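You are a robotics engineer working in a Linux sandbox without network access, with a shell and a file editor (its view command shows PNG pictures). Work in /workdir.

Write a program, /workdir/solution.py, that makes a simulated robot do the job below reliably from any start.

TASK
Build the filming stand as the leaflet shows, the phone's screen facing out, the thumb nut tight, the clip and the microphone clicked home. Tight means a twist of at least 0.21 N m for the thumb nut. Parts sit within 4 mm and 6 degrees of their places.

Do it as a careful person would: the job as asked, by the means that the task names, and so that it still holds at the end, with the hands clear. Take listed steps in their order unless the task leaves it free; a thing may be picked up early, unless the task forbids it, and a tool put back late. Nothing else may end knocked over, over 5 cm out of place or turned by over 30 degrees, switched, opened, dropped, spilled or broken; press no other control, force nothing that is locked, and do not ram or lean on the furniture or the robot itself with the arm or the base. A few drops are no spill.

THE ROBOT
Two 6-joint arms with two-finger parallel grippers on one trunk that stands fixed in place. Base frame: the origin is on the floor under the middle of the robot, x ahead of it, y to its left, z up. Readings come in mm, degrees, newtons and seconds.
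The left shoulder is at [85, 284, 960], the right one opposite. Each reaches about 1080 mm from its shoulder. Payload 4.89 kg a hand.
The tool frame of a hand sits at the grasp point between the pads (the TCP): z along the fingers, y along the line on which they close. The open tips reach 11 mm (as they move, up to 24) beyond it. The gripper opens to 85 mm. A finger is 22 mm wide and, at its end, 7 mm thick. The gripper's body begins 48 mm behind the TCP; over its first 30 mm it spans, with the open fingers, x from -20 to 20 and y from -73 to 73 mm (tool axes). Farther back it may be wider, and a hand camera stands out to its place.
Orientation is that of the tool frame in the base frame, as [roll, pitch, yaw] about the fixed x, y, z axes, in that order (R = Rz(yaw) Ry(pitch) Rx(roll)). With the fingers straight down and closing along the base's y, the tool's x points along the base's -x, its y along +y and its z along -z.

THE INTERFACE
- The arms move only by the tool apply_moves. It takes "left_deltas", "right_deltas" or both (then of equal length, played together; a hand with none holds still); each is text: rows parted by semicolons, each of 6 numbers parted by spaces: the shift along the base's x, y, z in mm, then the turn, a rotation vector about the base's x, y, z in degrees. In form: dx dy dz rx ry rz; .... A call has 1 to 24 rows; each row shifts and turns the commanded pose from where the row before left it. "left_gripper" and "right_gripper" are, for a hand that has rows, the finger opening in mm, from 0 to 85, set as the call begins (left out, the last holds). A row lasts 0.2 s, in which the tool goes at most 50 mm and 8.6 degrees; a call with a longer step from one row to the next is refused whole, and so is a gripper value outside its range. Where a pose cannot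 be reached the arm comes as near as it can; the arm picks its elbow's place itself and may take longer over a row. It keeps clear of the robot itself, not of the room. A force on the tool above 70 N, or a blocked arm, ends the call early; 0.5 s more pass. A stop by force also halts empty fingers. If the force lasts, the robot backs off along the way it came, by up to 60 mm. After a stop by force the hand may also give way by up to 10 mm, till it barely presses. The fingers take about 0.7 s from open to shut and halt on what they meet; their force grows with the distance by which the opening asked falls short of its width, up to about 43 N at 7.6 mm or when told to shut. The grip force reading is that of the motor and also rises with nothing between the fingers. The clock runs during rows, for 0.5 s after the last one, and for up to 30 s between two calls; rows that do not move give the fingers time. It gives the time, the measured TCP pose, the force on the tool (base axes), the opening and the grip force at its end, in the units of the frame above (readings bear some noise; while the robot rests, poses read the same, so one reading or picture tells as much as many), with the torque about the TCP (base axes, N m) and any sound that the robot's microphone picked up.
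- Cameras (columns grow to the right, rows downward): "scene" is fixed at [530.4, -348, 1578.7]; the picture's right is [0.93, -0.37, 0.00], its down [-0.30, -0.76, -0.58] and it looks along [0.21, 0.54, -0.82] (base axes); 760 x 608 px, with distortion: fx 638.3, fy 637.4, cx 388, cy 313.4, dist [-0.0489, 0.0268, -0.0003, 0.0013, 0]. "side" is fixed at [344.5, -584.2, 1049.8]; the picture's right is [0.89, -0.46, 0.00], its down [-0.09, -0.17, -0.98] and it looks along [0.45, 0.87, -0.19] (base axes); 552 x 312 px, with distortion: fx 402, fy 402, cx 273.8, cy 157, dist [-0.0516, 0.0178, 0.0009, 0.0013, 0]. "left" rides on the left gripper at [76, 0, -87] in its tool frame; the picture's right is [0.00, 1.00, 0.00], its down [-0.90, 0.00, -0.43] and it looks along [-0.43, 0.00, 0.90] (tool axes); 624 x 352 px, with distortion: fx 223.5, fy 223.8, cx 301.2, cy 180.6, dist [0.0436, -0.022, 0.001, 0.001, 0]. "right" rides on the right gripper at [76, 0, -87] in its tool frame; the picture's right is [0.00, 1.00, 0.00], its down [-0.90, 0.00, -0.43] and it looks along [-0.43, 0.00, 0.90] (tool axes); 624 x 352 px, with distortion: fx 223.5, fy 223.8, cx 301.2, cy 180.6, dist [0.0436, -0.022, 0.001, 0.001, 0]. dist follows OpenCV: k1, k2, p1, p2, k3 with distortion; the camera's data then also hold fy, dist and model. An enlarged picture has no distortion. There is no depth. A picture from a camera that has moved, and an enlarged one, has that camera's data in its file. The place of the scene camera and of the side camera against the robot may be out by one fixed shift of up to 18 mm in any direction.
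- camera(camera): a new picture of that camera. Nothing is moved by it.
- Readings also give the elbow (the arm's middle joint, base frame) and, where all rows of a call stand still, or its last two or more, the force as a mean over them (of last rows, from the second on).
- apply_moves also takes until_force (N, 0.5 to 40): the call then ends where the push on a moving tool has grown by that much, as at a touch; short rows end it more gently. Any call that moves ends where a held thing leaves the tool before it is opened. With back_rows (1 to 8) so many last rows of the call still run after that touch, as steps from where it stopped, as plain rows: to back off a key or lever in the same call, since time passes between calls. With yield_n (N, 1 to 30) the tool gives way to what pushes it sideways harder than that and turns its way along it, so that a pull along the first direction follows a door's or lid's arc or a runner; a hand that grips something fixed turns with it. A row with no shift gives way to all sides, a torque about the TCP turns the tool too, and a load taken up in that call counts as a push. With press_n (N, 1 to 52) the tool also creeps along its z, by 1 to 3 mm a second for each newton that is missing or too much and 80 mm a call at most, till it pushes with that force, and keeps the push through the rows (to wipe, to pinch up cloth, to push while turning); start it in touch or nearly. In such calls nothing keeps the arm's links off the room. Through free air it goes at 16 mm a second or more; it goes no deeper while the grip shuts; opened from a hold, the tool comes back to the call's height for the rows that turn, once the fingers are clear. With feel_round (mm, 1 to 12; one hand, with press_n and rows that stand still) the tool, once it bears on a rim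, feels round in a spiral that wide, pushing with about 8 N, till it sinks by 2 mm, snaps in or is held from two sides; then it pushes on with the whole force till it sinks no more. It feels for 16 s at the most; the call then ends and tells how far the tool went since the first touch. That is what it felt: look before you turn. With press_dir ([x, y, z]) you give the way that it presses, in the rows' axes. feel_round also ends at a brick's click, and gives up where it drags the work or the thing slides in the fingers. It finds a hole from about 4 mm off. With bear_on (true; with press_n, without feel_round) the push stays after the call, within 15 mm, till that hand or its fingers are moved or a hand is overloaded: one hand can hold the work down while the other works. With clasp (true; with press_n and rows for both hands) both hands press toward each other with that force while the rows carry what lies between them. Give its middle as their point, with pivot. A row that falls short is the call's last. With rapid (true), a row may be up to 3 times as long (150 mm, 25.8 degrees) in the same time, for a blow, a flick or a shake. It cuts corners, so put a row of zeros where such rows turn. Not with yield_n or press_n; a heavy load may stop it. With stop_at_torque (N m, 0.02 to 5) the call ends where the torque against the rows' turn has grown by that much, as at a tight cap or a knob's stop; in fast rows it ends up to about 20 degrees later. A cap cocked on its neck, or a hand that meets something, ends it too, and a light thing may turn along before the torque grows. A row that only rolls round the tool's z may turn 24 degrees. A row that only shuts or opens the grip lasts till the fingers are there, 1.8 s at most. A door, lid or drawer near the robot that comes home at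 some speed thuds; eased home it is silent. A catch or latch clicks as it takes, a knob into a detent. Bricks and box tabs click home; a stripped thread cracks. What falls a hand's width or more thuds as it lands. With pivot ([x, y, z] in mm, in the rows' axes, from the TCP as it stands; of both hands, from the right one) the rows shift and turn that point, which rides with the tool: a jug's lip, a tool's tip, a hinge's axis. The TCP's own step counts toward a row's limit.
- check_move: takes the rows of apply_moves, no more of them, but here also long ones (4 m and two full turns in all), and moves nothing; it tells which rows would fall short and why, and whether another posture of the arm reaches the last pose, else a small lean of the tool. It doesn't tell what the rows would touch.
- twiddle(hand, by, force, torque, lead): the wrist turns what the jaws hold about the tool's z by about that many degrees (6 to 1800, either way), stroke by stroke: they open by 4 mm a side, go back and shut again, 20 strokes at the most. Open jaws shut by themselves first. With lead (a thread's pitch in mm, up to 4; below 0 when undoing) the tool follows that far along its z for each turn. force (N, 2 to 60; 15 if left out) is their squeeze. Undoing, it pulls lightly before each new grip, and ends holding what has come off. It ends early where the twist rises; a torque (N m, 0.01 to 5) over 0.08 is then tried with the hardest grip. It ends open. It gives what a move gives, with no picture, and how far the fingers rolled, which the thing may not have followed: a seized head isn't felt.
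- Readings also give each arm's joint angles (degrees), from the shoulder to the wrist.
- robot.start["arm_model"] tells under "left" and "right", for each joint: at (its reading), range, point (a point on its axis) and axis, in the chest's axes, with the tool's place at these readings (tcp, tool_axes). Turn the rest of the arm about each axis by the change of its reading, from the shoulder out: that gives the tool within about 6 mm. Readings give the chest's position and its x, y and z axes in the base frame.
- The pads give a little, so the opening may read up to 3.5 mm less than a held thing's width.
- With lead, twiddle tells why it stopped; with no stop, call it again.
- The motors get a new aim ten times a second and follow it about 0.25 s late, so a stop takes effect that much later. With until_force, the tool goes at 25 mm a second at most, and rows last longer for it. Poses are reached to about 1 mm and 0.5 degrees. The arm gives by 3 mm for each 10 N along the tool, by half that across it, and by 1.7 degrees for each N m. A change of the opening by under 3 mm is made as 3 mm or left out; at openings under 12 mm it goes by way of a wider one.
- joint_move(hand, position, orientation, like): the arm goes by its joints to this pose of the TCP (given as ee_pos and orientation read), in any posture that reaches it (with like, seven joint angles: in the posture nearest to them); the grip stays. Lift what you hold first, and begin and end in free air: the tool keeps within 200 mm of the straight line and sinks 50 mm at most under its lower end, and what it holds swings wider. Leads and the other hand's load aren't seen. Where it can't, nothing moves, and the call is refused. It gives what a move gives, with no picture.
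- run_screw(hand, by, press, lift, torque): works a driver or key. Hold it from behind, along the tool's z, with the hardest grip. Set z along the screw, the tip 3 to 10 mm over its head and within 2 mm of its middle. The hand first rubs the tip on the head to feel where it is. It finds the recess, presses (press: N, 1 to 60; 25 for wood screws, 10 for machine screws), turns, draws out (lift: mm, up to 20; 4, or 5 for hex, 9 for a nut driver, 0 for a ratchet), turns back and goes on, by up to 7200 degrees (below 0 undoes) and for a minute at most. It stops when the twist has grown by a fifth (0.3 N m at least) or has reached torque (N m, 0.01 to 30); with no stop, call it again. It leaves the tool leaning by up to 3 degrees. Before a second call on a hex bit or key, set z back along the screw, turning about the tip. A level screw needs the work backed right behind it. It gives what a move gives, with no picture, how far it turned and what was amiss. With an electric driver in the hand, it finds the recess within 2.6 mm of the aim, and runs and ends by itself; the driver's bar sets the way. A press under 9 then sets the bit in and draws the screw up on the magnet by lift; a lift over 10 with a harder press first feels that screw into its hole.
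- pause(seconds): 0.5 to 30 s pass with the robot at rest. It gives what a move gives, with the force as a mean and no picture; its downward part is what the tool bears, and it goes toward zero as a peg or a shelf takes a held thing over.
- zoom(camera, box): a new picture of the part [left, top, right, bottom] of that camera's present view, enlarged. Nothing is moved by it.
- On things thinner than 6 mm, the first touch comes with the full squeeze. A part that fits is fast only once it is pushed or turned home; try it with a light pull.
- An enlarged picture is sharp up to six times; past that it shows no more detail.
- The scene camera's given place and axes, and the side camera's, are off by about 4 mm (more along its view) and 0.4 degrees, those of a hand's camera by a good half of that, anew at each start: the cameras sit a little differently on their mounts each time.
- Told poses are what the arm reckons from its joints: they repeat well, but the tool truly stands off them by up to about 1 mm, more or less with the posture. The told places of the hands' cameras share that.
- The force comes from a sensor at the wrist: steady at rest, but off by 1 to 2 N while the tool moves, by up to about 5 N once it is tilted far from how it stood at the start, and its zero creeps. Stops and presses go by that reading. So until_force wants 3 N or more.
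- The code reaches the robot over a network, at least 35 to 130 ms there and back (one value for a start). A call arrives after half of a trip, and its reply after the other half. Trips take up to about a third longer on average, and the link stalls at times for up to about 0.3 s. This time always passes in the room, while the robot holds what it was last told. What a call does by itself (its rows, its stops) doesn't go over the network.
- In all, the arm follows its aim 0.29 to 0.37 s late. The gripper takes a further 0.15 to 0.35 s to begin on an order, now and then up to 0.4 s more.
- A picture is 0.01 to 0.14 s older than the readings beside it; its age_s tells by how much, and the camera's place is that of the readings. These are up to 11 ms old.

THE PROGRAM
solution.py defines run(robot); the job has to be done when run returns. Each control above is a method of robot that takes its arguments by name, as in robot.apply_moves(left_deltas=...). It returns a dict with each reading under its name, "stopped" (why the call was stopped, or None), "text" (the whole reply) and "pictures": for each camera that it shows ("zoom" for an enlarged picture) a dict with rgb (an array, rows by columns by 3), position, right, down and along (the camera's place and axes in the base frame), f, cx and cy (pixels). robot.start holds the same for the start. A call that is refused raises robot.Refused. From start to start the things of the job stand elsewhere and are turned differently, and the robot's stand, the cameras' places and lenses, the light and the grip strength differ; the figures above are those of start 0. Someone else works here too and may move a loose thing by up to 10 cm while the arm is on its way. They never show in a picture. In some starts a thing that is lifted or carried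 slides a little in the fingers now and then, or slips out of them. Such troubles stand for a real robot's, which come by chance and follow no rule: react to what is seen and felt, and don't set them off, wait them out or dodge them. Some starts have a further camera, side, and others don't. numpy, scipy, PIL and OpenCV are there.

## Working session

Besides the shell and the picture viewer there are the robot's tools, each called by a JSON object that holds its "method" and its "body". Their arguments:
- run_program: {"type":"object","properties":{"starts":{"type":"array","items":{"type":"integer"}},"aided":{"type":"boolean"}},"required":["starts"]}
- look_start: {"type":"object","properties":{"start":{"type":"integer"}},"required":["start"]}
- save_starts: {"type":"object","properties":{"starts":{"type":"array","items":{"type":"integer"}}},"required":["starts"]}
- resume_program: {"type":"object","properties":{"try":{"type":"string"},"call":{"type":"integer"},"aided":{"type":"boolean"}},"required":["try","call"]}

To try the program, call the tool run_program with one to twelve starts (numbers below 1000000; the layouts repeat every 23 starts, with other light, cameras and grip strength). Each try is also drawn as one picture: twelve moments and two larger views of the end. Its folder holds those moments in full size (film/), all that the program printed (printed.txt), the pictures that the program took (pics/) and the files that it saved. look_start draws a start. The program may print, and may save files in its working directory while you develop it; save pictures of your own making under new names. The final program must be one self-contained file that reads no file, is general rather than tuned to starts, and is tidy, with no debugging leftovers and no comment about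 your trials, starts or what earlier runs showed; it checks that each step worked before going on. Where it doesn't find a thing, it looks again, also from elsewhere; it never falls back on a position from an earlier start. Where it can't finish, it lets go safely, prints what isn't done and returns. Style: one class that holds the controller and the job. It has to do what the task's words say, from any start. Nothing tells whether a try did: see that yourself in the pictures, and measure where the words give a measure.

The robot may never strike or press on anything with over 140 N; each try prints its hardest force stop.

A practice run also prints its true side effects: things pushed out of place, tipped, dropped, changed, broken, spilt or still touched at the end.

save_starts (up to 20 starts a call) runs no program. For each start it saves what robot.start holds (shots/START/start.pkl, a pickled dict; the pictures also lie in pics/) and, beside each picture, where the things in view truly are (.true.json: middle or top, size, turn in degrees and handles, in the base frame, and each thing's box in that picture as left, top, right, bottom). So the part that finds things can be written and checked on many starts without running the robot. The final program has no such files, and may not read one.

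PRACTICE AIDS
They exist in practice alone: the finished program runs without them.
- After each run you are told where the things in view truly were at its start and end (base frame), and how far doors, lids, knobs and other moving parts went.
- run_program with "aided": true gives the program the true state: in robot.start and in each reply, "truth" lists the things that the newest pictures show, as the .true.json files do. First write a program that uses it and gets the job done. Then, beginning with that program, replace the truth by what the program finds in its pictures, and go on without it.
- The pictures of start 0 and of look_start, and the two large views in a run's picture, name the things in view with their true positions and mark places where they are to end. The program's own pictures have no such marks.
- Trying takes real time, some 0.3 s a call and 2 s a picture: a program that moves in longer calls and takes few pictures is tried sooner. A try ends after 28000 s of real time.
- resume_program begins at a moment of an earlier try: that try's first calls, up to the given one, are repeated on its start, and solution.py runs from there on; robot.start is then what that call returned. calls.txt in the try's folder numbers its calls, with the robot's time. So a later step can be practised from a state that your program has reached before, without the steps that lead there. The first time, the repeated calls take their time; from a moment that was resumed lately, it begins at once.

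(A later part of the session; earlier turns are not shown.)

```bash
cd /workdir && cat src/z_job.py | sed -n 1,520p
```

```text
# ---------------------------------------------------------------- the job

SEARCH_ORDER = ('leaflet', 'base', 'bar', 'rest', 'phone', 'filter', 'bank', 'cradle', 'battery', 'foam',
                'nut', 'clip', 'mic', 'light', 'pole')
# How far a camera's pose may be off: as told, once it is calibrated, and against its own hand.
AS_TOLD = {'left': (2, 2, 4.5, 0.2, 0.2, 0.2), 'right': (2, 2, 4.5, 0.2, 0.2, 0.2), 'scene': (4, 4, 12, 0.3, 0.3, 0.3)}
CALIBRATED = dict.fromkeys(AS_TOLD, (1.5, 1.5, 2, 0.12, 0.12, 0.12))
OWN_CAMERA = (0.6, 0.6, 1.0, 0.08, 0.08, 0.08)
# How far a part's pose may be off: in the fingers (tool axes), and on the stand.
IN_HAND = (2.5, 0.3, 2.5, 0.4, 4, 0.5)
ON_STAND = (2, 2, 0.7, 0.4, 0.4, 1.5)
IN_SEAT = (2, 2, 4, 2, 2, 3)
# Where else to look for it: slid in the fingers, and pushed aside with the stand.
SLIDES = np.array([shift(x, 0, z) @ turn('y', pitch) for x, z, pitch in
                   product(range(-30, 31, 3), range(-21, 43, 3), range(-24, 25, 3))])
PUSHES = np.array([shift(x, y) @ turn('z', yaw) for x, y, yaw in
                   product(range(-12, 13, 3), range(-12, 13, 3), range(-6, 7, 3))])
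# Scores from which a search's result is possible, likely and sure.
FOUND, LIKELY, SURE = 0.33, 0.42, 0.5
# Fingers that stand closer than this have nothing between them.
EMPTY = 1.3
# Distances and elevations from which a camera overlooks a part of the table.
OVERVIEW = (280, 350, 430, 550), (40, 55, 70, 85)
# How far a part may seem to be off a seat in which it sits well.
SEATED = np.array([3, 3, 2.5, 4, 4, 4])
GIVE = np.array([0.15, 0.15, 0.35])
SNAP_FITS = ('clip', 'mic')
NUT_TORQUE = 0.3
MOST_PUSH = 55.0
# How deep a part has to be in its seat to stay there.
ENGAGED = 8.0
DETOUR = 4.0
HARD_TO_REACH = ('battery', 'filter', 'phone')
# Parts that pass close by a taller neighbour come in from this far off along their y axis.
BYPASS = {'phone': -20, 'battery': 20}
SLACK = {'clip': 5.0, 'mic': 5.0}


class StandBuilder:
    """Controls the robot and builds the stand."""

    def __init__(self, robot):
        self.robot, self.reading = robot, robot.start
        self.lenses = robot.start['pictures']
        self.mount_errors = dict.fromkeys(AS_TOLD, np.eye(4))
        self.whites = dict.fromkeys(AS_TOLD, np.array([180.0, 169, 150]))
        self.table = None
        self.things = {}
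        self.clutter = UNSURVEYED
        self.mounted = []
        self.held = None
        self.just_seen = set()
        self.unoriented = set()
        self.clicked = self.slipped = self.tight = False
        self.bumps = 0
        self.free = np.zeros(3)
        self.setbacks = {name: np.zeros((2, len(grips.pose))) for name, grips in GRIPS.items()}

    # ---- readings and simple moves

    def call(self, control, **arguments):
        self.reading = getattr(self.robot, control)(**arguments)
        self.clicked |= any(sound in self.reading['text'] for sound in ('heard: snap', 'heard: click'))
        self.slipped |= 'left the tool' in (self.reading['stopped'] or '')
        return self.reading['stopped']

    def tool(self, hand):
        rotation = Rotation.from_euler('xyz', self.reading[hand + '_orientation'], degrees=True)
        return frame(rotation.as_matrix(), self.reading[hand + '_ee_pos'])

    def joints(self, hand):
        return np.delete(self.reading[hand + '_joint angles'], 2)

    def width(self, hand):
        return float(np.clip(self.reading[hand + '_width'], 0, 85))

    def force(self, hand):
        return np.array(self.reading[hand + '_wrist_force'])

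    def rows(self, hand, steps, **options):
        text = '; '.join(' '.join(f'{number:.3f}' for number in step) for step in steps)
        return self.call('apply_moves', **{hand + '_deltas': text}, **options)

    def nudge(self, hand, way, **options):
        return self.rows(hand, [np.r_[way, 0, 0, 0] / 2] * 2, **options)

    def follow(self, hand, poses, **options):
        """Leads the tool through poses, one row each; returns why it was stopped, if it was."""
        for first in range(0, len(poses), 24):
            path = [self.tool(hand), *poses[first:first + 24]]
            steps = np.array([pose_step(start, end) for start, end in zip(path, path[1:])])
            if np.linalg.norm(steps[0, :3]) > 49 or np.linalg.norm(steps[0, 3:]) > 8.5:
                return 'the tool is off its path'
            stopped = self.rows(hand, steps, **options)
            if stopped:
                return stopped
        return None

    def line(self, hand, goal, pace=15.0, **options):
        """Moves the tool straight to a pose, by pace (mm) a row."""
        start = self.tool(hand)
        step = pose_step(start, goal)
        count = int(max(np.linalg.norm(step[:3]) / pace, np.linalg.norm(step[3:]) / 5)) + 1
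        return self.follow(hand, [apply_step(start, step * (i + 1) / count) for i in range(count)], **options)

    def settle(self, hand, goal):
        """Works off the small sideways error that friction in the joints leaves."""
        for _ in range(5):
            error = goal[:3, 3] - self.tool(hand)[:3, 3]
            if np.hypot(*error[:2]) < 0.35:
                return
            self.nudge(hand, 0.6 * error)

    def ease(self, hand):
        """Gives way till the force on the tool is about what it was in free air."""
        for _ in range(3):
            extra = self.force(hand) - self.free
            if np.linalg.norm(extra) < 4:
                return
            self.nudge(hand, 0.8 * GIVE * extra)

    def grip(self, hand, opening):
        """Sets the fingers' opening and waits till they stand."""
        self.rows(hand, np.zeros((4, 6)), **{hand + '_gripper': float(opening)})
        for _ in range(3):
            before = self.width(hand)
            if abs(before - opening) < 1 or self.reading[hand + '_finger_force'] > 25:
                return
            self.call('pause', seconds=0.5)
            if abs(self.width(hand) - before) < 0.3:
                return

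    # ---- moving through the room

    def known(self):
        """The poses of all things, a held one included."""
        if self.held is None:
            return dict(self.things)
        return self.things | {self.held.name: self.tool(self.held.hand) @ inverse(self.held.grip)}

    def carries(self, hand):
        return self.held is not None and self.held.hand == hand

    def tool_balls(self, hand):
        balls = hand_balls(self.width(hand))
        if not self.carries(hand):
            return balls
        part = PART_BALLS[self.held.name]
        return np.vstack([np.c_[place(inverse(self.held.grip), part[:, :3]), part[:, 3]], balls])

    def robot_balls(self):
        balls = [arm_balls(hand, self.joints(hand), hand_balls(self.width(hand))) for hand in HANDS]
        return tuple(map(np.concatenate, zip(*balls)))

    def obstacles(self, things):
        """The room and some things in it, as a list of (shape, pose)."""
        return ([(shape, np.eye(4)) for shape in TRUNK] + [(shape, self.table) for shape in ROOM + self.clutter]
                + [(SHAPES[name], pose) for name, pose in things.items()])

    def surroundings(self, hand, others=()):
        """All that an arm has to keep clear of; others are postures that the other arm is going to take."""
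        postures = [self.joints(OTHER[hand]), *others]
        return self.obstacles(self.things) + [arm_obstacle(OTHER[hand], postures)]

    def travel(self, hand, goal):
        """Takes an arm to a posture through free air; tells whether it got there."""
        if self.bumps > 2 or (self.carries(hand) and not self.holding()):
            return False
        balls, things = self.tool_balls(hand), self.surroundings(hand)
        route = plan_route(hand, self.joints(hand), goal, balls, things, TABLE_HEIGHT + 165)
        if route is None:
            return False
        if self.carries(hand):
            route = safer_route(hand, route, balls, things, self.risk)
        poses = [self.tool(hand), *thin_out(tool_pose(hand, subdivide(hand, route)), 26 if self.carries(hand) else 36)]
        stopped = self.follow(hand, poses[1:])
        if stopped and ('blocked' in stopped or 'force' in stopped):
            self.bumps += 1
            reached = np.argmin([pose_distance(pose, self.tool(hand), 5) for pose in poses])
            self.line(hand, poses[max(reached - 1, 0)])
            self.follow(hand, poses[:reached][::-1][:5])
        return not stopped and np.linalg.norm(self.tool(hand)[:3, 3] - poses[-1][:3, 3]) < 10

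    def risk(self, tools):
        """How unsafe some poses of the tool are for the part that it holds."""
        points = place(tools @ inverse(self.held.grip), PART_BALLS[self.held.name][:12, :3])
        bulky = {name: self.things[name] for name in ('base', 'rest', 'leaflet') if name in self.things}
        return carrying_risk(points, self.table, standing(self.obstacles(bulky)))

    def park(self, hand, others=()):
        """Takes an arm well out of the way."""
        postures = parking_postures(hand)
        postures = postures[arm_gap(hand, postures, self.tool_balls(hand), self.surroundings(hand, others)) > 25]
        outward = (tool_pose(hand, postures) @ SIDE[hand])[:, 1, 3] * SIDE[hand][1, 1]
        costs = strain(postures) + np.abs(postures - self.joints(hand)).sum(1) / 300 + np.abs(outward + 520) / 150
        return any(self.travel(hand, postures[i]) for i in np.argsort(costs)[:4])

    def reach(self, hand, pose):
        """Takes the tool to a pose through free air, parking the other arm if it is in the way."""
        goal = joints_for(hand, pose)
        if np.isnan(goal[0]):
            return False
        if clearance(*arm_balls(hand, goal, self.tool_balls(hand)), self.surroundings(hand)[-1:]) > 15:
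            if self.travel(hand, goal):
                return True
        self.park(OTHER[hand], np.linspace(self.joints(hand), goal, 4)[1:])
        return self.travel(hand, goal)

    # ---- pictures

    def camera(self, source):
        lens = self.lenses[source]
        if source in HANDS:
            return self.tool(source) @ HAND_CAMERA @ self.mount_errors[source]
        told = frame(np.c_[lens['right'], lens['down'], lens['along']], lens['position'])
        return rigid(told) @ self.mount_errors[source]

    def view(self, source, boxes):
        """A view made of enlargements of some boxes, given as fractions of the camera's picture."""
        size = np.tile(self.lenses[source]['rgb'].shape[1::-1], 2)
        tiles = [self.robot.zoom(camera=source, box=[round(float(v), 1) for v in box * size])['pictures']['zoom']
                 for box in np.asarray(boxes)]
        view = make_view(source, stitch(tiles) if len(tiles) > 1 else tiles[0], self.camera(source),
                         *self.robot_balls(), self.known())
        white = None if self.table is None else table_white(view, self.table)
        view.white = self.whites[source] if white is None else white
        return view

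    def panorama(self, source):
        return self.view(source, [(x, y, x + 0.52, y + 0.52) for x, y in product((0, 0.48), repeat=2)])

    def close_views(self, points, sources=tuple(AS_TOLD)):
        """An enlarged view of some points from each camera that has them in sight."""
        views = []
        for source in sources:
            camera = self.camera(source)
            spots = picture_spots(self.lenses[source], place(inverse(camera), points))
            seen = ((spots > 0) & (spots < 1)).all(1) & past_balls(points, camera[:3, 3], *self.robot_balls())
            if seen.mean() > 0.25:
                low, high = spots[seen].min(0), spots[seen].max(0)
                half = np.clip(0.57 * (high - low).max(), 1 / 12, 0.5)
                middle = ((low + high) / 2).clip(half, 1 - half)
                views.append(self.view(source, [np.r_[middle - half, middle + half]]))
        return views

    def go_and_watch(self, hand, points, distances, elevations, shunned=(), others=()):
        """Takes a hand to where its camera sees most of some points, from another side than some shunned eyes.

        others: postures that the other arm is going to take, the first one while it is watched.
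        """
        target, now = points.mean(0), self.joints(hand)
        postures, cameras = viewpoints(hand, target, distances, elevations)
        postures, cameras = np.vstack([[now], postures]), np.vstack([[self.camera(hand)], cameras])
        eyes, spots = cameras[:, :3, 3], picture_spots(self.lenses[hand], place(inverse(cameras), points))
        seen = ((spots > 0.05) & (spots < (0.95, 0.85))).all(-1)
        costs = (strain(postures) + np.abs(postures - now).sum(1) / 500
                 + np.linalg.norm(eyes - target, axis=1) / 400 + 4 * (1 - seen.mean(1)))
        costs[0] -= 0.2
        for eye in shunned:
            costs += 5 * np.exp(-np.linalg.norm(unit(eyes - target) - unit(eye - target), axis=1) / 0.25)
        best = np.argsort(costs)[:900]
        best = best[arm_gap(hand, postures[best], self.tool_balls(hand), self.surroundings(hand, others)) > 25][:80]
        other = OTHER[hand]
        balls = arm_balls(other, others[0] if len(others) else self.joints(other), hand_balls(self.width(other)))
        for i in best:
            own = arm_balls(hand, postures[i], self.tool_balls(hand))
            clear = past_balls(points, eyes[i], *balls) & past_balls(points, eyes[i], *own)
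            costs[i] += 4 * np.mean(seen[i] & ~clear)
        return any(i == 0 or self.travel(hand, postures[i]) for i in sorted(best, key=costs.__getitem__)[:4])

    def watch_anew(self, points, views, distances, elevations):
        """Takes a hand, if possible a free and near one, to see some points from a new side; gives that hand."""
        middle = points.mean(0)
        eyes = both_sides([view.camera[:3, 3] for view in views], middle)
        hands = sorted(self.nearest_hands(middle), key=self.carries)
        return list(islice((hand for hand in hands if self.go_and_watch(hand, points, distances, elevations, eyes)), 1))

    # ---- finding the parts

    def survey(self):
        """Finds the table and looks it over from several sides."""
        views = [self.panorama(source) for source in ('scene', *HANDS)]
        self.table = find_table(views[0], views[1:])
        for hand, across in zip(HANDS, (-400, 0)):
            area = mesh(np.linspace(-280, 280, 6) + across, np.linspace(-330, 150, 5))
            for _ in range(2):
                eyes = [view.camera[:3, 3] for view in views if view.source in HANDS]
                if self.go_and_watch(hand, place(self.table, area), (400, 470, 550, 650), (45, 55, 65, 75, 85), eyes):
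                    views.append(self.panorama(hand))
        return views

    def search(self, name, views, around=None, radius=0.0, fallen=False, mounts=None):
        """The best pose for a thing on the table, or near a point of it, and its score."""
        cell = 10.0 if name == 'leaflet' else 5.0 if around is None else 4.0
        spots = place(self.table, mesh(np.arange(-670, 670, cell), np.arange(-355, 355, cell)))[:, :2]
        if around is not None:
            spots = spots[np.linalg.norm(spots - around[:2], axis=1) < radius]
        if self.clutter is not UNSURVEYED:
            points = np.c_[spots, np.full(len(spots), TABLE_HEIGHT + 40)]
            spots = spots[clearance(points[:, None], 0.0, [(shape, self.table) for shape in self.clutter]) > -4]
        found, rough = [(None, 0.0)], [np.zeros((0, 4, 4))]
        fallen = fallen and name in SEATS
        for resting in RESTING[name] + ON_EDGE.get(name, []) if fallen else AS_LAID_OUT.get(name, [np.eye(4)]):
            for rise in (0, 10, 20) if fallen else (0,):
                poses = table_poses(name, shift(z=rise) @ resting, spots, views, cell)
                rough.append(front_runners(name, poses, views, cell, 6) if len(poses) else poses)
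                if rise == 0:
                    found.append(best_pose(name, rough[-1], views, play(name, resting), cell, mounts))
        if fallen:
            pose, score = propped_pose(name, np.vstack(rough), views, mounts)
            found.append((pose, score - 0.04))
        if name in SLOTS and 'rest' in self.things:
            poses = slot_poses(name, self.things['rest'], range(-45, 46, 3), (-20, 20), (-3, 0, 3), fallen)
            found.append(best_pose(name, poses, views, SLOTTED, 3.0, mounts))
        return max(found, key=lambda result: result[1])

    def find(self, name, views, **options):
        """Takes the result of a search as a thing's pose if it is good enough; gives its score."""
        pose, score = self.search(name, views, **options)
        if score > FOUND:
            self.things[name] = pose
        return score

    def calibrate(self, views):
        """Fits the cameras' mounting errors together with the poses of the things found so far."""
        guesses = [guess(name, pose, play(name, pose), views) for name, pose in without(self.things, 'leaflet').items()]
        errors = fit(guesses, AS_TOLD, reach=4)
        self.things.update({item.name: item.pose for item in guesses})
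        self.correct(views, errors)

    def correct(self, views, errors):
        for source, error in errors.items():
            self.mount_errors[source] = self.mount_errors[source] @ error
            for view in views:
                if view.source == source:
                    view.camera = view.camera @ error

    def take_stock(self, views):
        """Finds the parts on the table and calibrates the cameras by them; gives each part's score."""
        for source in AS_TOLD:
            whites = [table_white(view, self.table) for view in views if view.source == source]
            whites = [white for white in whites if white is not None]
            if whites:
                self.whites[source] = np.median(whites, axis=0)
        for view in views:
            view.things, view.white = self.things, self.whites[view.source]
        fixed, views = views[0], views[:0:-1]
        scores = {}
        for name in SEARCH_ORDER:
            scores[name] = self.find(name, views, mounts=AS_TOLD if name in SEARCH_ORDER[:3] else None)
            if name == 'rest':
                self.calibrate(views)
            if name == 'clip':
                self.correct([fixed], {'scene': camera_shift(fixed, without(self.things, 'leaflet'))})
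                views.append(fixed)
                self.calibrate(views)
        self.calibrate(views)
        for name in SEARCH_ORDER:
            if scores[name] < SURE + 0.12:
                scores[name] = self.find(name, views)
        return without(scores, 'leaflet')

    def nearest_hands(self, point):
        return sorted(HANDS, key=lambda hand: np.linalg.norm(place(SIDE[hand], ARM_FOOT) - point))

    def sightings(self, name, around):
        """Looks round a point, then all over the table, from ever new sides; yields a thing's poses and scores."""
        views, places = [], [] if around is None else [around] * 2
        for middle in places + [place(self.table, (x, -130, 0)) for x in (-430, -150, 130) * 2]:
            views[:0] = map(self.panorama, self.watch_anew(patch(middle), views, *OVERVIEW))
            if len(views) >= 2:
                near = around if len(views) == 2 else None
                pose, score = self.search(name, [*views[:3], self.panorama('scene')], near, 300, fallen=True)
                if score > FOUND:
                    yield pose, score

    def confirm(self, name, pose):
        """Searches again, in enlarged views, where a thing may be; gives the pose and its score."""
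        points = place(pose @ shift(*SHAPES[name].middle), wall(*np.outer(SHAPES[name].half + 15, (-1, 1))))
        views = self.close_views(points)
        views[:0] = self.close_views(points, self.watch_anew(points, views, *OVERVIEW))
        pose, score = self.search(name, views, place(pose, CORES[name][0]), 45, fallen=True)
        if name == 'filter' and score > FOUND and not slotted(name, pose):
            # It is nearly square.
            pose, score = best_pose(name, flipped(name, pose, 'y', np.array([0, 90])), views, PROPPED, 3.0)
        return pose, score if len(views) > 1 else 0.7 * score

    def look_for(self, name, around=None):
        """Finds a thing that isn't where it was thought to be, in any pose."""
        former = {part: self.things.pop(part) for part in (name, *(self.mounted if name == 'base' else ()))
                  if part in self.things}
        best, most = None, LIKELY
        for sighting, first in self.sightings(name, around):
            pose, score = self.confirm(name, sighting)
            score = max(score, (score + first) / 2)
            if score > most:
                best, most = pose, score
            if score > SURE:
                break
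        if best is None:
            self.things.update(former)
            raise RuntimeError(f'the {name} is nowhere to be seen')
        self.things[name] = best
        self.things.update((part, self.seat_of(part)) for part in self.mounted if part not in self.things)
        self.just_seen.add(name)
        self.unoriented |= {name} & MARKS.keys()

    def displaced(self, hand, name):
        """Those of a part and its loose neighbours that seem to have been moved."""
        here, names = self.things[name][:3, 3], set()
        views = [self.view(hand, [(0, 0, 1, 1)]), *self.close_views(patch(here), ['scene'])]
        for other, pose in without(self.things, 'leaflet', *self.just_seen, *self.mounted).items():
            (score,), (shown,) = evidence(other, pose[None], views, 3.0)
            if other == name or (np.linalg.norm(pose[:3, 3] - here) < 220 and shown > 0.3 and score < 0.35):
                found, merit = self.search(other, views, place(pose, CORES[other][0]), 125)
                if merit > LIKELY and evidence(other, found[None], views, 3.0)[0][0] > score + 0.12:
                    if np.linalg.norm(place(found - pose, SHAPES[other].middle)) > (13 if slotted(other, pose) else 4):
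                        names.add(other)
        return names

    def orient(self, name, either_end):
        """Makes sure which face of the phone is its screen and, if in doubt, which end of a part is its top."""
        pose, views = self.things[name], []
        middle, (width, _, height) = place(pose, SHAPES[name].middle), SHAPES[name].half
        face = place(pose, mesh(np.linspace(-width, width, 4), np.linspace(0, 2 * height, 3))[:, [0, 2, 1]])
        eyes = [middle + pose[:3, :3] @ (turn('y', angle)[:3, 0] * 300) for angle in range(0, 360, 30)]
        hands = self.nearest_hands(middle)
        for hand in hands[0], *hands, *hands:
            if self.go_and_watch(hand, face, (250, 330, 430), (25, 35, 45, 65), eyes):
                views += self.close_views(face, [hand])
                eyes.append(self.camera(hand)[:3, 3])
            front = sum(screen_votes(self.things[name], view) for view in views) if name == 'phone' else 1.0
            pose = self.things[name] if front >= 0 else flipped(name, self.things[name], 'z')
            top = sum(top_votes(name, pose, view) for view in views) if either_end else 1.0
            if abs(front) > 0.45 and (abs(top) > 0.45 or (name == 'phone' and pose[2, 1] < -0.8)):
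                break
        self.things[name] = pose if top >= 0 else flipped(name, pose, 'y')
        if abs(top) > 0.2:
            self.unoriented.discard(name)

    # ---- planning

    def layout_before(self, name, things):
        """The other things as they will stand when a part's turn comes, and that part's place."""
        things = dict(things)
        for part, (parent, seat, _) in SEATS.items():
            if part == name:
                return self.obstacles(without(things, name)), things[parent] @ seat
            if part not in self.mounted:
                things[part] = things[parent] @ seat

    def spots_for(self, name, things, upright):
        """Where a part can be put down among some things."""
        spots = free_spots(name, self.table, things, upright)
        if name in SLOTS:
            spots += list(slot_poses(name, self.things['rest'], (0, -20, 20), [SLOTS[name]], [0], not upright))
        return spots

    def next_move(self, name, site=None):
        """The move of a part to its seat, or else to a spot from which its seat is easier to reach.

        With a site, the part has to make room for the base there.
        """
        later, seat = self.layout_before(name, self.things if site is None else self.things | {'base': site})
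        now, here = self.obstacles(without(self.things, name)), self.things[name]
        taking, seating = pick_options(name, here, later), seat_options(name, seat, later)
        direct = taking.cost + seating.cost + self.setbacks[name] + (0 if site is None else np.inf)
        if direct.min() > seating.cost.min() + DETOUR:
            spots = [here] + self.spots_for(name, now + later, lean(here) < 10)
            options = [pick_options(name, here, now)] + [grip_options(name, spot, LIFT) for spot in spots[1:]]
            awkward, unchecked = (lean(np.array(spots)) > 10) + 2.0 * (name in SLOTS), np.arange(len(spots)) > 0
            awkward[1:] += 4 * np.exp(-to_edge(np.array(spots)[1:, :3, 3], self.table) / 40)
            for _ in range(60):
                costs = np.array([option.cost for option in options]) + (awkward + 0.3 * unchecked)[:, None, None]
                costs[0] += self.setbacks[name]
                route = cheapest_route(costs, np.r_[direct.min() + awkward[0], (costs[1:] + seating.cost).min((1, 2))])
                if not route:
                    break
                states = [state for state, _, _ in route if unchecked[state]]
                if not states:
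                    state, hand, index = route[0]
                    return plan_move(name, hand, index, options[0], options[state], spots[state])
                for state in states:
                    options[state], unchecked[state] = grip_options(name, spots[state], LIFT, now + later), False
        if np.isfinite(direct.min()):
            return plan_move(name, *np.unravel_index(direct.argmin(), direct.shape), taking, seating)
        return None

    def site_cost(self, things, takings, limit=np.inf):
        """How hard the whole job is in a layout: first by reach alone, then among the things; inf if over a limit."""
        costs = dict.fromkeys(takings, 0.0)
        for thorough, name in product((False, True), sorted(takings, key=lambda name: name not in HARD_TO_REACH)):
            later, seat = self.layout_before(name, things)
            seating = seat_options(name, seat, later if thorough else None).cost
            taking = pick_options(name, things[name], later).cost if thorough and name in SLOTS else takings[name]
            detour = np.inf if name in SLOTS else seating.min() + DETOUR
            costs[name] = min((taking + seating).min(), detour, 30)
            if np.linalg.norm(list(costs.values())) > limit:
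                return np.inf
        return np.linalg.norm(list(costs.values()))

    def base_move(self, site, things):
        """The move of the base to a site among some things, and its cost."""
        room = self.obstacles(without(things, 'base'))
        taking, leaving = (grip_options('base', pose, LIFT, room, 35) for pose in (self.things['base'], site))
        costs = taking.cost + leaving.cost + self.setbacks['base']
        return plan_move('base', *np.unravel_index(costs.argmin(), costs.shape), taking, leaving, site), costs.min()

    def choose_site(self):
        """Where the base has all seats within reach, and the parts in its way there; None if it stands well."""
        takings = {name: pick_options(name, self.things[name], self.obstacles(without(self.things, name))).cost
                   for name in SEATS}
        best, least = None, self.site_cost(self.things, takings)
        if least < 10:
            return None
        loose = {name: self.things[name] for name in SEATS if name not in SLOTS}
        fixed = self.obstacles(without(self.things, 'base', *loose))
        for site, effort, blocking in base_sites(self.things['base'], self.table, fixed, loose):
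```

```bash
cd /workdir && cat src/z_job.py | sed -n 520,981p
```

```text
        for site, effort, blocking in base_sites(self.things['base'], self.table, fixed, loose):
            if effort + 7 > least:
                break
            things = without(self.things, *blocking) | {'base': site}
            if seat_options('nut', self.layout_before('nut', things)[1]).cost.min() < 2:
                cost = effort + self.site_cost(things, takings, min(least - effort - 1, 29))
                if cost < least and (cost := cost + self.base_move(site, things)[1]) < least:
                    best, least = (site, blocking), cost
        return best

    # ---- handling

    def make_way(self, move):
        """Puts the other arm clear of a move, and where it can watch the seat."""
        name, other = move.name, OTHER[move.hand]
        target = self.layout_before(name, self.things)[1] if move.spot is None else move.spot
        rise = SEATS[name][2] + 8 if move.spot is None else LIFT
        start, end = self.things[name] @ move.take, target @ move.leave
        postures = joints_for(move.hand, np.array([
            shift(z=rise) @ end, end, shift(z=rise + 50) @ end, end @ shift(z=-move.back),
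            start, start @ shift(z=-move.back), shift(z=170) @ start]))
        postures = postures[~np.isnan(postures[:, 0])]
        if move.spot is None or slotted(name, target):
            own = (tool_pose(move.hand, postures[0]) @ HAND_CAMERA)[:3, 3]
            eyes = [*both_sides([own], target[:3, 3]), self.camera('scene')[:3, 3]]
            if self.go_and_watch(other, joint_points(name, shift(z=rise) @ target, target),
                                 (220, 300, 400, 520), (10, 25, 40), eyes, postures):
                return
        if arm_gap(other, self.joints(other), self.tool_balls(other), self.surroundings(other, postures)[-1:]) < 20:
            self.park(other, postures)

    def locate(self, hand, name):
        """Measures a loose part from close by; tells whether all is where it was, and finds anew what isn't."""
        pose, mounts = self.things[name], CALIBRATED | {hand: (1e-3,) * 6}
        views, middle = self.close_views(place(pose, PART_BALLS[name][:, :3])), level_frame(name, pose)
        part = likeliest(name, pose, middle @ PUSHES @ inverse(middle) @ pose, play(name, pose), views, middle, mounts)
        fit([part], mounts, reach=3)
        self.things[name] = part.pose
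        moved = self.displaced(hand, name) | (set() if part.support > SUPPORTED else {name})
        for other in sorted(moved, key=SEARCH_ORDER.index):
            self.look_for(other, self.things[other][:3, 3])
        return not moved and np.linalg.norm(place(part.pose - pose, SHAPES[name].middle)) < 8

    def pick_up(self, move):
        """Grips a part and lifts it; tells whether the hand has it."""
        name, hand = move.name, move.hand
        hover = move.take @ shift(z=-move.back)
        self.grip(hand, move.opening)
        if not self.reach(hand, self.things[name] @ hover):
            return False
        if not self.locate(hand, name):
            move.outdated = True
            return False
        self.just_seen.clear()
        goal = self.things[name] @ move.take
        self.line(hand, self.things[name] @ hover)
        if not self.line(hand, goal, pace=5, until_force=8):
            self.settle(hand, goal)
            off = to_twist(inverse(goal) @ self.tool(hand)) * [1, 0, 1, 0, 1, 0]
            self.grip(hand, SOFT_GRIPS.get(name, 0))
            self.held = SimpleNamespace(name=name, hand=hand, width=move.width, grip=move.leave @ from_twist(off),
                                        origin=goal @ inverse(move.leave), views=[])
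            self.slipped = self.clicked = False
            if self.holding():
                del self.things[name]
                self.line(hand, shift(z=LIFT) @ self.tool(hand), pace=8)
                return True
        self.let_go(move)
        return False

    def holding(self):
        """Whether the hand has its part the way it took it."""
        if self.held is None or self.slipped:
            return False
        width = SOFT_GRIPS.get(self.held.name, self.held.width)
        return abs(self.width(self.held.hand) - width) < min(4, 0.7 * width)

    def regain(self):
        """After a slip, measures anew what the fingers still have; tells whether they have the part."""
        if self.held is None or self.holding():
            return self.holding()
        self.call('pause', seconds=1.0)
        name, self.held.width = self.held.name, self.width(self.held.hand)
        self.slipped = self.held.width < EMPTY
        if not self.slipped and not self.gauge(self.known()[name]):
            self.slipped = name in SOFT_GRIPS
        return self.holding()

    def let_go(self, move):
        """Opens the fingers and draws the hand back."""
        self.held = None
        self.grip(move.hand, opening_for(move.width))
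        self.line(move.hand, self.tool(move.hand) @ shift(z=-move.back))

    def host_guess(self, host, seat, views, mounts):
        """A guess at the pose of a thing on which a part has its seat."""
        seat = shift(*seat[:3, 3])
        poses = seat @ PUSHES @ inverse(seat) @ self.things[host]
        return likeliest(host, self.things[host], poses, ON_STAND, views, seat, mounts)

    def gauge(self, target, host=None):
        """Measures the held part in the fingers, and also what it goes on; tells whether both showed."""
        if not self.holding():
            return False
        name, hand = self.held.name, self.held.hand
        tool, pose, mounts = self.tool(hand), self.known()[name], CALIBRATED | {hand: OWN_CAMERA}
        views = self.close_views(joint_points(name, pose, target))
        part = likeliest(name, pose, tool @ SLIDES @ inverse(self.held.grip), IN_HAND, views, tool, mounts,
                         gripped_shape(name, self.held.grip[:3, 1]))
        hosts = [self.host_guess(host, target, views + self.held.views, mounts)] if host else []
        fit([part, *hosts], mounts, reach=3)
        if refuted(part):
            return False
        self.held.grip = inverse(part.pose) @ tool
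        for found in hosts:
            if refuted(found):
                self.held.views = []
                self.look_for('rest' if host == 'rest' else 'base', target[:3, 3])
                return False
            self.held.views = self.held.views or [view for view in views if view.source == hand]
            self.move_along(host, found.pose @ inverse(self.things[host]))
        return True

    def move_along(self, name, motion):
        """Corrects the pose of a part of the stand and of all that sits on it."""
        self.things[name] = rigid(motion @ self.things[name])
        for part in self.mounted:
            if SEATS[part][0] == name:
                self.move_along(part, motion)

    def can_leave(self, pose):
        """Whether the hand, as it now holds the part, can bring it down to a pose and open there."""
        hand, width = self.held.hand, self.held.width
        joints = joints_for(hand, key_poses(pose @ self.held.grip, 30, 20))
        return np.isfinite(joints).all() and all(
            arm_gap(hand, postures, hand_balls(opening), self.obstacles(self.things), LEAST_MARGIN).min() > -1.5
            for postures, opening in ((joints[::2], width), (joints[1::2], opening_for(width))))

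    def height_over(self, target):
        return (inverse(target) @ self.known()[self.held.name])[2, 3]

    def lower(self, target, end, force, entry=0.0):
        """Lowers the held part toward a place till it bears on something; slowly where a touch is due."""
        heights = [self.height_over(target)]
        while heights[-1] > end:
            near = heights[-1] < end + 9 or abs(heights[-1] - entry) < 5
            heights.append(max(end, heights[-1] - (1.5 if near else 4)))
        self.follow(self.held.hand, list(target @ shift(z=heights[1:]) @ self.held.grip), until_force=force)
        return self.height_over(target)

    def feel_round(self, hand):
        """Lets the held part, which bears on a rim, find its way in."""
        self.rows(hand, np.zeros((6, 6)), press_n=9, press_dir=[0, 0, -1], feel_round=4)

    def put_down(self, move, spot):
        """Stands the held part on a spot; tells whether it did."""
        hand, rest = move.hand, self.things['rest']
        if not self.reach(hand, shift(z=LIFT) @ spot @ self.held.grip):
            return False
        if not (self.gauge(spot, 'rest' if slotted(move.name, spot) else None) and self.can_leave(spot)):
            return False
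        spot = self.things['rest'] @ inverse(rest) @ spot
        self.line(hand, shift(z=25) @ spot @ self.held.grip)
        self.settle(hand, shift(z=25) @ spot @ self.held.grip)
        self.free = self.force(hand)
        if not self.line(hand, shift(z=6) @ spot @ self.held.grip, pace=4, until_force=8):
            self.line(hand, shift(z=-6) @ spot @ self.held.grip, pace=1.5, until_force=8)
        elif slotted(move.name, spot) and self.holding():
            self.feel_round(hand)
        if not self.holding() or (self.known()[move.name] - spot)[2, 3] > 6:
            return False
        self.ease(hand)
        self.things[move.name] = spot
        self.let_go(move)
        return True

    def put_back(self, move):
        """Puts the held part where it came from or on a free spot, or else lowers it till it bears on something."""
        hand, origin = move.hand, self.held.origin
        spots = self.spots_for(move.name, self.obstacles(self.things), lean(origin) < 10)
        spots.sort(key=lambda spot: pose_distance(origin, spot, 3))
        for spot in islice(filter(self.can_leave, spots if slotted(move.name, origin) else [origin, *spots]), 2):
            self.line(hand, shift(z=30) @ self.tool(hand))
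            if self.put_down(move, spot) or not self.regain():
                return
        self.reach(hand, shift(z=2 * LIFT) @ origin @ self.held.grip)
        self.line(hand, shift(z=TABLE_HEIGHT + 25 - self.tool(hand)[2, 3]) @ self.tool(hand), pace=4, until_force=8)
        self.let_go(move)

    def give_up(self, move):
        """Frees the hand of a part whose move has failed; tells whether that may have been left in its seat."""
        name = move.name
        move.outdated = not self.holding()
        kept = self.regain()
        off = (inverse(self.seat_of(name)) @ self.known()[name])[:3, 3] if move.spot is None else np.full(3, np.inf)
        over_seat = np.hypot(*off[:2]) < 8
        if kept and not (over_seat and off[2] < SEATS[name][2] - ENGAGED):
            self.put_back(move)
            over_seat = False
        if self.held:
            self.let_go(move)
        return over_seat

    def seat_of(self, name):
        return self.things[SEATS[name][0]] @ SEATS[name][1]

    def come_over(self, move):
        """Brings the held part over its seat by way of a pose from which the seat shows."""
        name, hand, depth = move.name, move.hand, SEATS[move.name][2]
        things, ways = self.obstacles(self.things), []
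        for share, aside, rise in product((1, 0.4, 0), (50, 25, 0), (40, 30, 20)):
            above = shift(0, share * BYPASS.get(name, 0), depth + rise)
            tool = self.seat_of(name) @ above @ self.held.grip
            way = shift(*(unit(tool[:3, 0] * [1, 1, 0])[:, None] * np.linspace(-aside, 0, 4))) @ tool
            joints = joints_for(hand, way)
            if np.isfinite(joints).all():
                gap = arm_gap(hand, joints, self.tool_balls(hand), things).min()
                cost = max(strain(joints).max(), 3) + max(10 - gap, 0) - 4 * share - aside / 20 - rise / 20
                ways.append((cost, way[0], above))
        if not ways:
            return False
        _, start, above = min(ways, key=lambda way: way[0])
        if not (self.reach(hand, start) and self.gauge(self.seat_of(name), SEATS[name][0])):
            return False
        if not self.can_leave(self.seat_of(name) @ shift(z=max(LET_GO[name], depth - ENGAGED))):
            return False
        return not self.line(hand, self.seat_of(name) @ above @ self.held.grip)

    def insert(self, move):
        """Lines the held part up with its seat and lowers it in; tells whether it went in."""
        name, hand = move.name, move.hand
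        parent, _, depth = SEATS[name]
        home, end = LET_GO[name] + SLACK.get(name, 2.5), LET_GO[name] - (name != 'filter') * 4
        for attempt in range(3):
            self.line(hand, self.seat_of(name) @ shift(z=depth + 9) @ self.held.grip, pace=5, until_force=8)
            if not self.gauge(self.seat_of(name), parent):
                return False
            entry = self.seat_of(name) @ shift(z=depth + 3) @ self.held.grip
            self.line(hand, entry, pace=4)
            self.settle(hand, entry)
            self.free = self.force(hand)
            height = self.lower(self.seat_of(name), end, 7, depth)
            if attempt and height > max(home, depth - 4) and self.holding():
                self.feel_round(hand)
                height = self.height_over(self.seat_of(name))
            for force in (12, 20, 30):
                if home < height < depth - 4 and self.holding():
                    self.ease(hand)
                    self.move_along(parent, shift(*(self.known()[name] - self.seat_of(name))[:2, 3]))
                    height = self.lower(self.seat_of(name), end, force)
            if height <= home or (attempt and height < depth - ENGAGED) or not self.holding():
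                return self.holding()
        return False

    def press(self, hand, lowest, most):
        """Pushes straight down, harder and harder, till a click is heard, the force is spent or the tool is low."""
        for _ in range(30):
            if self.clicked or (self.force(hand) - self.free)[2] > most or self.tool(hand)[2, 3] < lowest:
                break
            if self.nudge(hand, (0, 0, -1.6)):
                break
        self.ease(hand)

    def press_down(self, move):
        """Presses a part home with the shut fingers."""
        name, hand = move.name, move.hand
        touch = pressing_pose(name, self.seat_of(name), move.leave)
        self.grip(hand, 0)
        if self.reach(hand, shift(z=SEATS[name][2] + 10) @ touch):
            self.free = self.force(hand)
            self.line(hand, shift(z=-3) @ touch, pace=3, until_force=8)
            self.press(hand, touch[2, 3] - 5, MOST_PUSH if name in SNAP_FITS else 25)
            self.line(hand, shift(z=SEATS[name][2] + 10) @ touch)

    def tighten(self, hand):
        """Screws the nut between the fingers down; tells whether the torque was reached."""
        for _ in range(6):
            self.call('twiddle', hand=hand, by=1800, force=15, torque=NUT_TORQUE, lead=1.25)
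            if 'rose to the torque' in self.reading['text']:
                return True
        return False

    def tighten_again(self, move):
        """Takes hold of the nut on its thread and screws it down."""
        tool = self.things['nut'] @ move.leave
        self.grip(move.hand, opening_for(move.width))
        if self.reach(move.hand, tool @ shift(z=-move.back)) and not self.line(move.hand, tool, pace=5, until_force=8):
            self.tight = self.tighten(move.hand)
        self.let_go(move)

    def put_on(self, move):
        """Sets the held part into its seat, drives it home and lets go."""
        name, hand = move.name, move.hand
        if not self.come_over(move) or not self.insert(move):
            return False
        if name in SNAP_FITS:
            self.press(hand, (self.seat_of(name) @ self.held.grip)[2, 3] - 5, MOST_PUSH)
        self.ease(hand)
        if name == 'nut':
            self.tight = self.tighten(hand)
        self.let_go(move)
        return True

    def offset(self, name):
        """Measures by what shifts and turns a part is off its seat; None if it isn't there.

        Only a good result is believed at first sight.
        """
        seat, views, off = self.seat_of(name), [], None
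        self.things[name] = seat
        points = joint_points(name, seat, seat @ shift(z=-15), 200)
        poses = seat @ shift(z=np.arange(0, SEATS[name][2] + 4, 2))
        for look in range(4):
            sources = self.watch_anew(points, views, (220, 300, 400), (15, 30, 45)) if look else AS_TOLD
            views += self.close_views(points, sources)
            part = likeliest(name, seat, poses, IN_SEAT, views, seat, CALIBRATED)
            host = self.host_guess(SEATS[name][0], seat, views, CALIBRATED)
            fit([part, host], CALIBRATED, reach=3)
            if part.support > SUPPORTED + 0.07 and part.seen > 50:
                off = to_twist(inverse(host.pose @ SEATS[name][1]) @ part.pose)
                if look > 1 or (np.abs(off) < SEATED).all():
                    break
        if off is None:
            del self.things[name]
        return off

    def secure(self, move):
        """Checks a part that has been left in its seat and drives it home if need be; tells whether it sits."""
        name = move.name
        for remedies_left in (2, 1, 0):
            off = self.offset(name)
            if off is None:
                return False
            fast = self.tight if name == 'nut' else self.clicked or name not in SNAP_FITS
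            if (fast and off[2] < SEATED[2]) or not remedies_left or (np.abs(off) > 2 * SEATED)[[0, 1, 3, 4, 5]].any():
                break
            self.tighten_again(move) if name == 'nut' else self.press_down(move)
        if (np.abs(off) > 2 * SEATED).any():
            self.things[name] = self.seat_of(name) @ from_twist(off)
            return False
        if not fast or off[2] > SEATED[2]:
            print(f'The {name} is in its seat, but it is not sure to be fully home.')
        self.mounted.append(name)
        return True

    def carry(self, move):
        """Carries out a move; tells whether the part has arrived."""
        name, hand = move.name, move.hand
        self.make_way(move)
        if self.pick_up(move):
            try:
                arrived = self.put_on(move) if move.spot is None else self.put_down(move, move.spot)
            finally:
                if self.held:
                    arrived = self.give_up(move)
            last_seen = self.tool(hand)[:3, 3]
            if arrived and (move.spot is not None or self.secure(move)):
                return True
            if name not in self.things:
                self.look_for(name, last_seen)
        if not move.outdated:
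            self.setbacks[name][HANDS.index(hand), move.index] += 2
        return False

    def make_room(self, name):
        """Moves a loose neighbour that keeps the hands from a part; tells whether there was one."""
        here = self.things[name]

        def grip_count(*absent):
            return np.isfinite(pick_options(name, here, self.obstacles(without(self.things, name, *absent))).cost).sum()

        for other, pose in without(self.things, name, *self.mounted, *SLOTS).items():
            if other in SEATS and np.linalg.norm(pose[:3, 3] - here[:3, 3]) < 200:
                move = grip_count(other) > 2 * grip_count() and self.next_move(other, self.things['base'])
                if move:
                    self.carry(move)
                    return True
        return False

    def shove(self, name):
        """Moves a part that can't be gripped where it is: the fingertips push it, or press on it and draw it along."""
        pose, things = self.things[name], self.obstacles(without(self.things, name))
        plans = () if slotted(name, pose) else shove_plans(name, pose, self.table, things)
        for way, pressing, hand, over, start in islice(plans, 4):
            self.grip(hand, SHOVE_OPENING)
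            if not self.reach(hand, over):
                continue
            if not self.line(hand, start, pace=5, until_force=8):
                if pressing:
                    self.line(hand, shift(z=-14) @ start, pace=2, until_force=5)
                options = {'press_n': 8, 'press_dir': [0, 0, -1]} if pressing else {'until_force': 15}
                self.line(hand, shift(*way) @ self.tool(hand), pace=5, **options)
            moved = shift(*self.tool(hand)[:2, 3] - start[:2, 3]) @ pose
            if pressing:
                self.grip(hand, SHOVE_OPENING + 10)
            self.nudge(hand, (0, 0, 8) if pressing else -6 * unit(way))
            self.line(hand, self.tool(hand) @ shift(z=-50))
            self.look_for(name, moved[:3, 3])
            return
        raise RuntimeError(f'the {name} is out of reach')

    # ---- the steps

    def bring(self, name, early=False):
        """Mounts a part; if early, only moves it where the growing stand would be in the way."""
        for _ in range(12):
            if name in self.unoriented:
                self.orient(name, True)
            move = self.next_move(name)
            if early and (move is None or move.spot is None):
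                return
            if move is None:
                if not self.make_room(name):
                    self.shove(name)
            elif self.carry(move) and move.spot is None:
                return
        raise RuntimeError(f'the {name} would not go on')

    def move_base(self, site, blocking):
        for name in (*blocking, 'base'):
            for _ in range(4):
                move = self.base_move(site, self.things)[0] if name == 'base' else self.next_move(name, site)
                if move and self.carry(move):
                    break
            else:
                raise RuntimeError(f'the {name} could not be moved')

    def get_bearings(self):
        """Finds the parts, whatever else stands on the table, and which way the phone faces."""
        views = self.survey()
        for name, score in self.take_stock(views).items():
            if score < LIKELY:
                self.look_for(name, self.things[name][:3, 3] if name in self.things else None)
        self.clutter = find_clutter(views, self.table)
        if (inverse(self.things['rest']) @ self.things['phone'])[1, 3] * SLOTS['phone'] < 0:
            self.things['rest'] = self.things['rest'] @ turn('z', 180)
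        self.unoriented.clear()
        self.orient('phone', False)

    def build(self):
        self.get_bearings()
        choice = self.choose_site()
        if choice:
            self.move_base(*choice)
        for name in SEATS:
            if name == 'bar':
                for part in list(SEATS)[3:]:
                    if part not in SLOTS:
                        self.bring(part, early=True)
            self.bring(name)

    def run(self):
        try:
            self.build()
        except (RuntimeError, self.robot.Refused) as trouble:
            print(f'Stopped: {trouble}. Not mounted:', ', '.join(name for name in SEATS if name not in self.mounted))
        for hand in HANDS:
            self.park(hand)


def run(robot):
    StandBuilder(robot).run()
```

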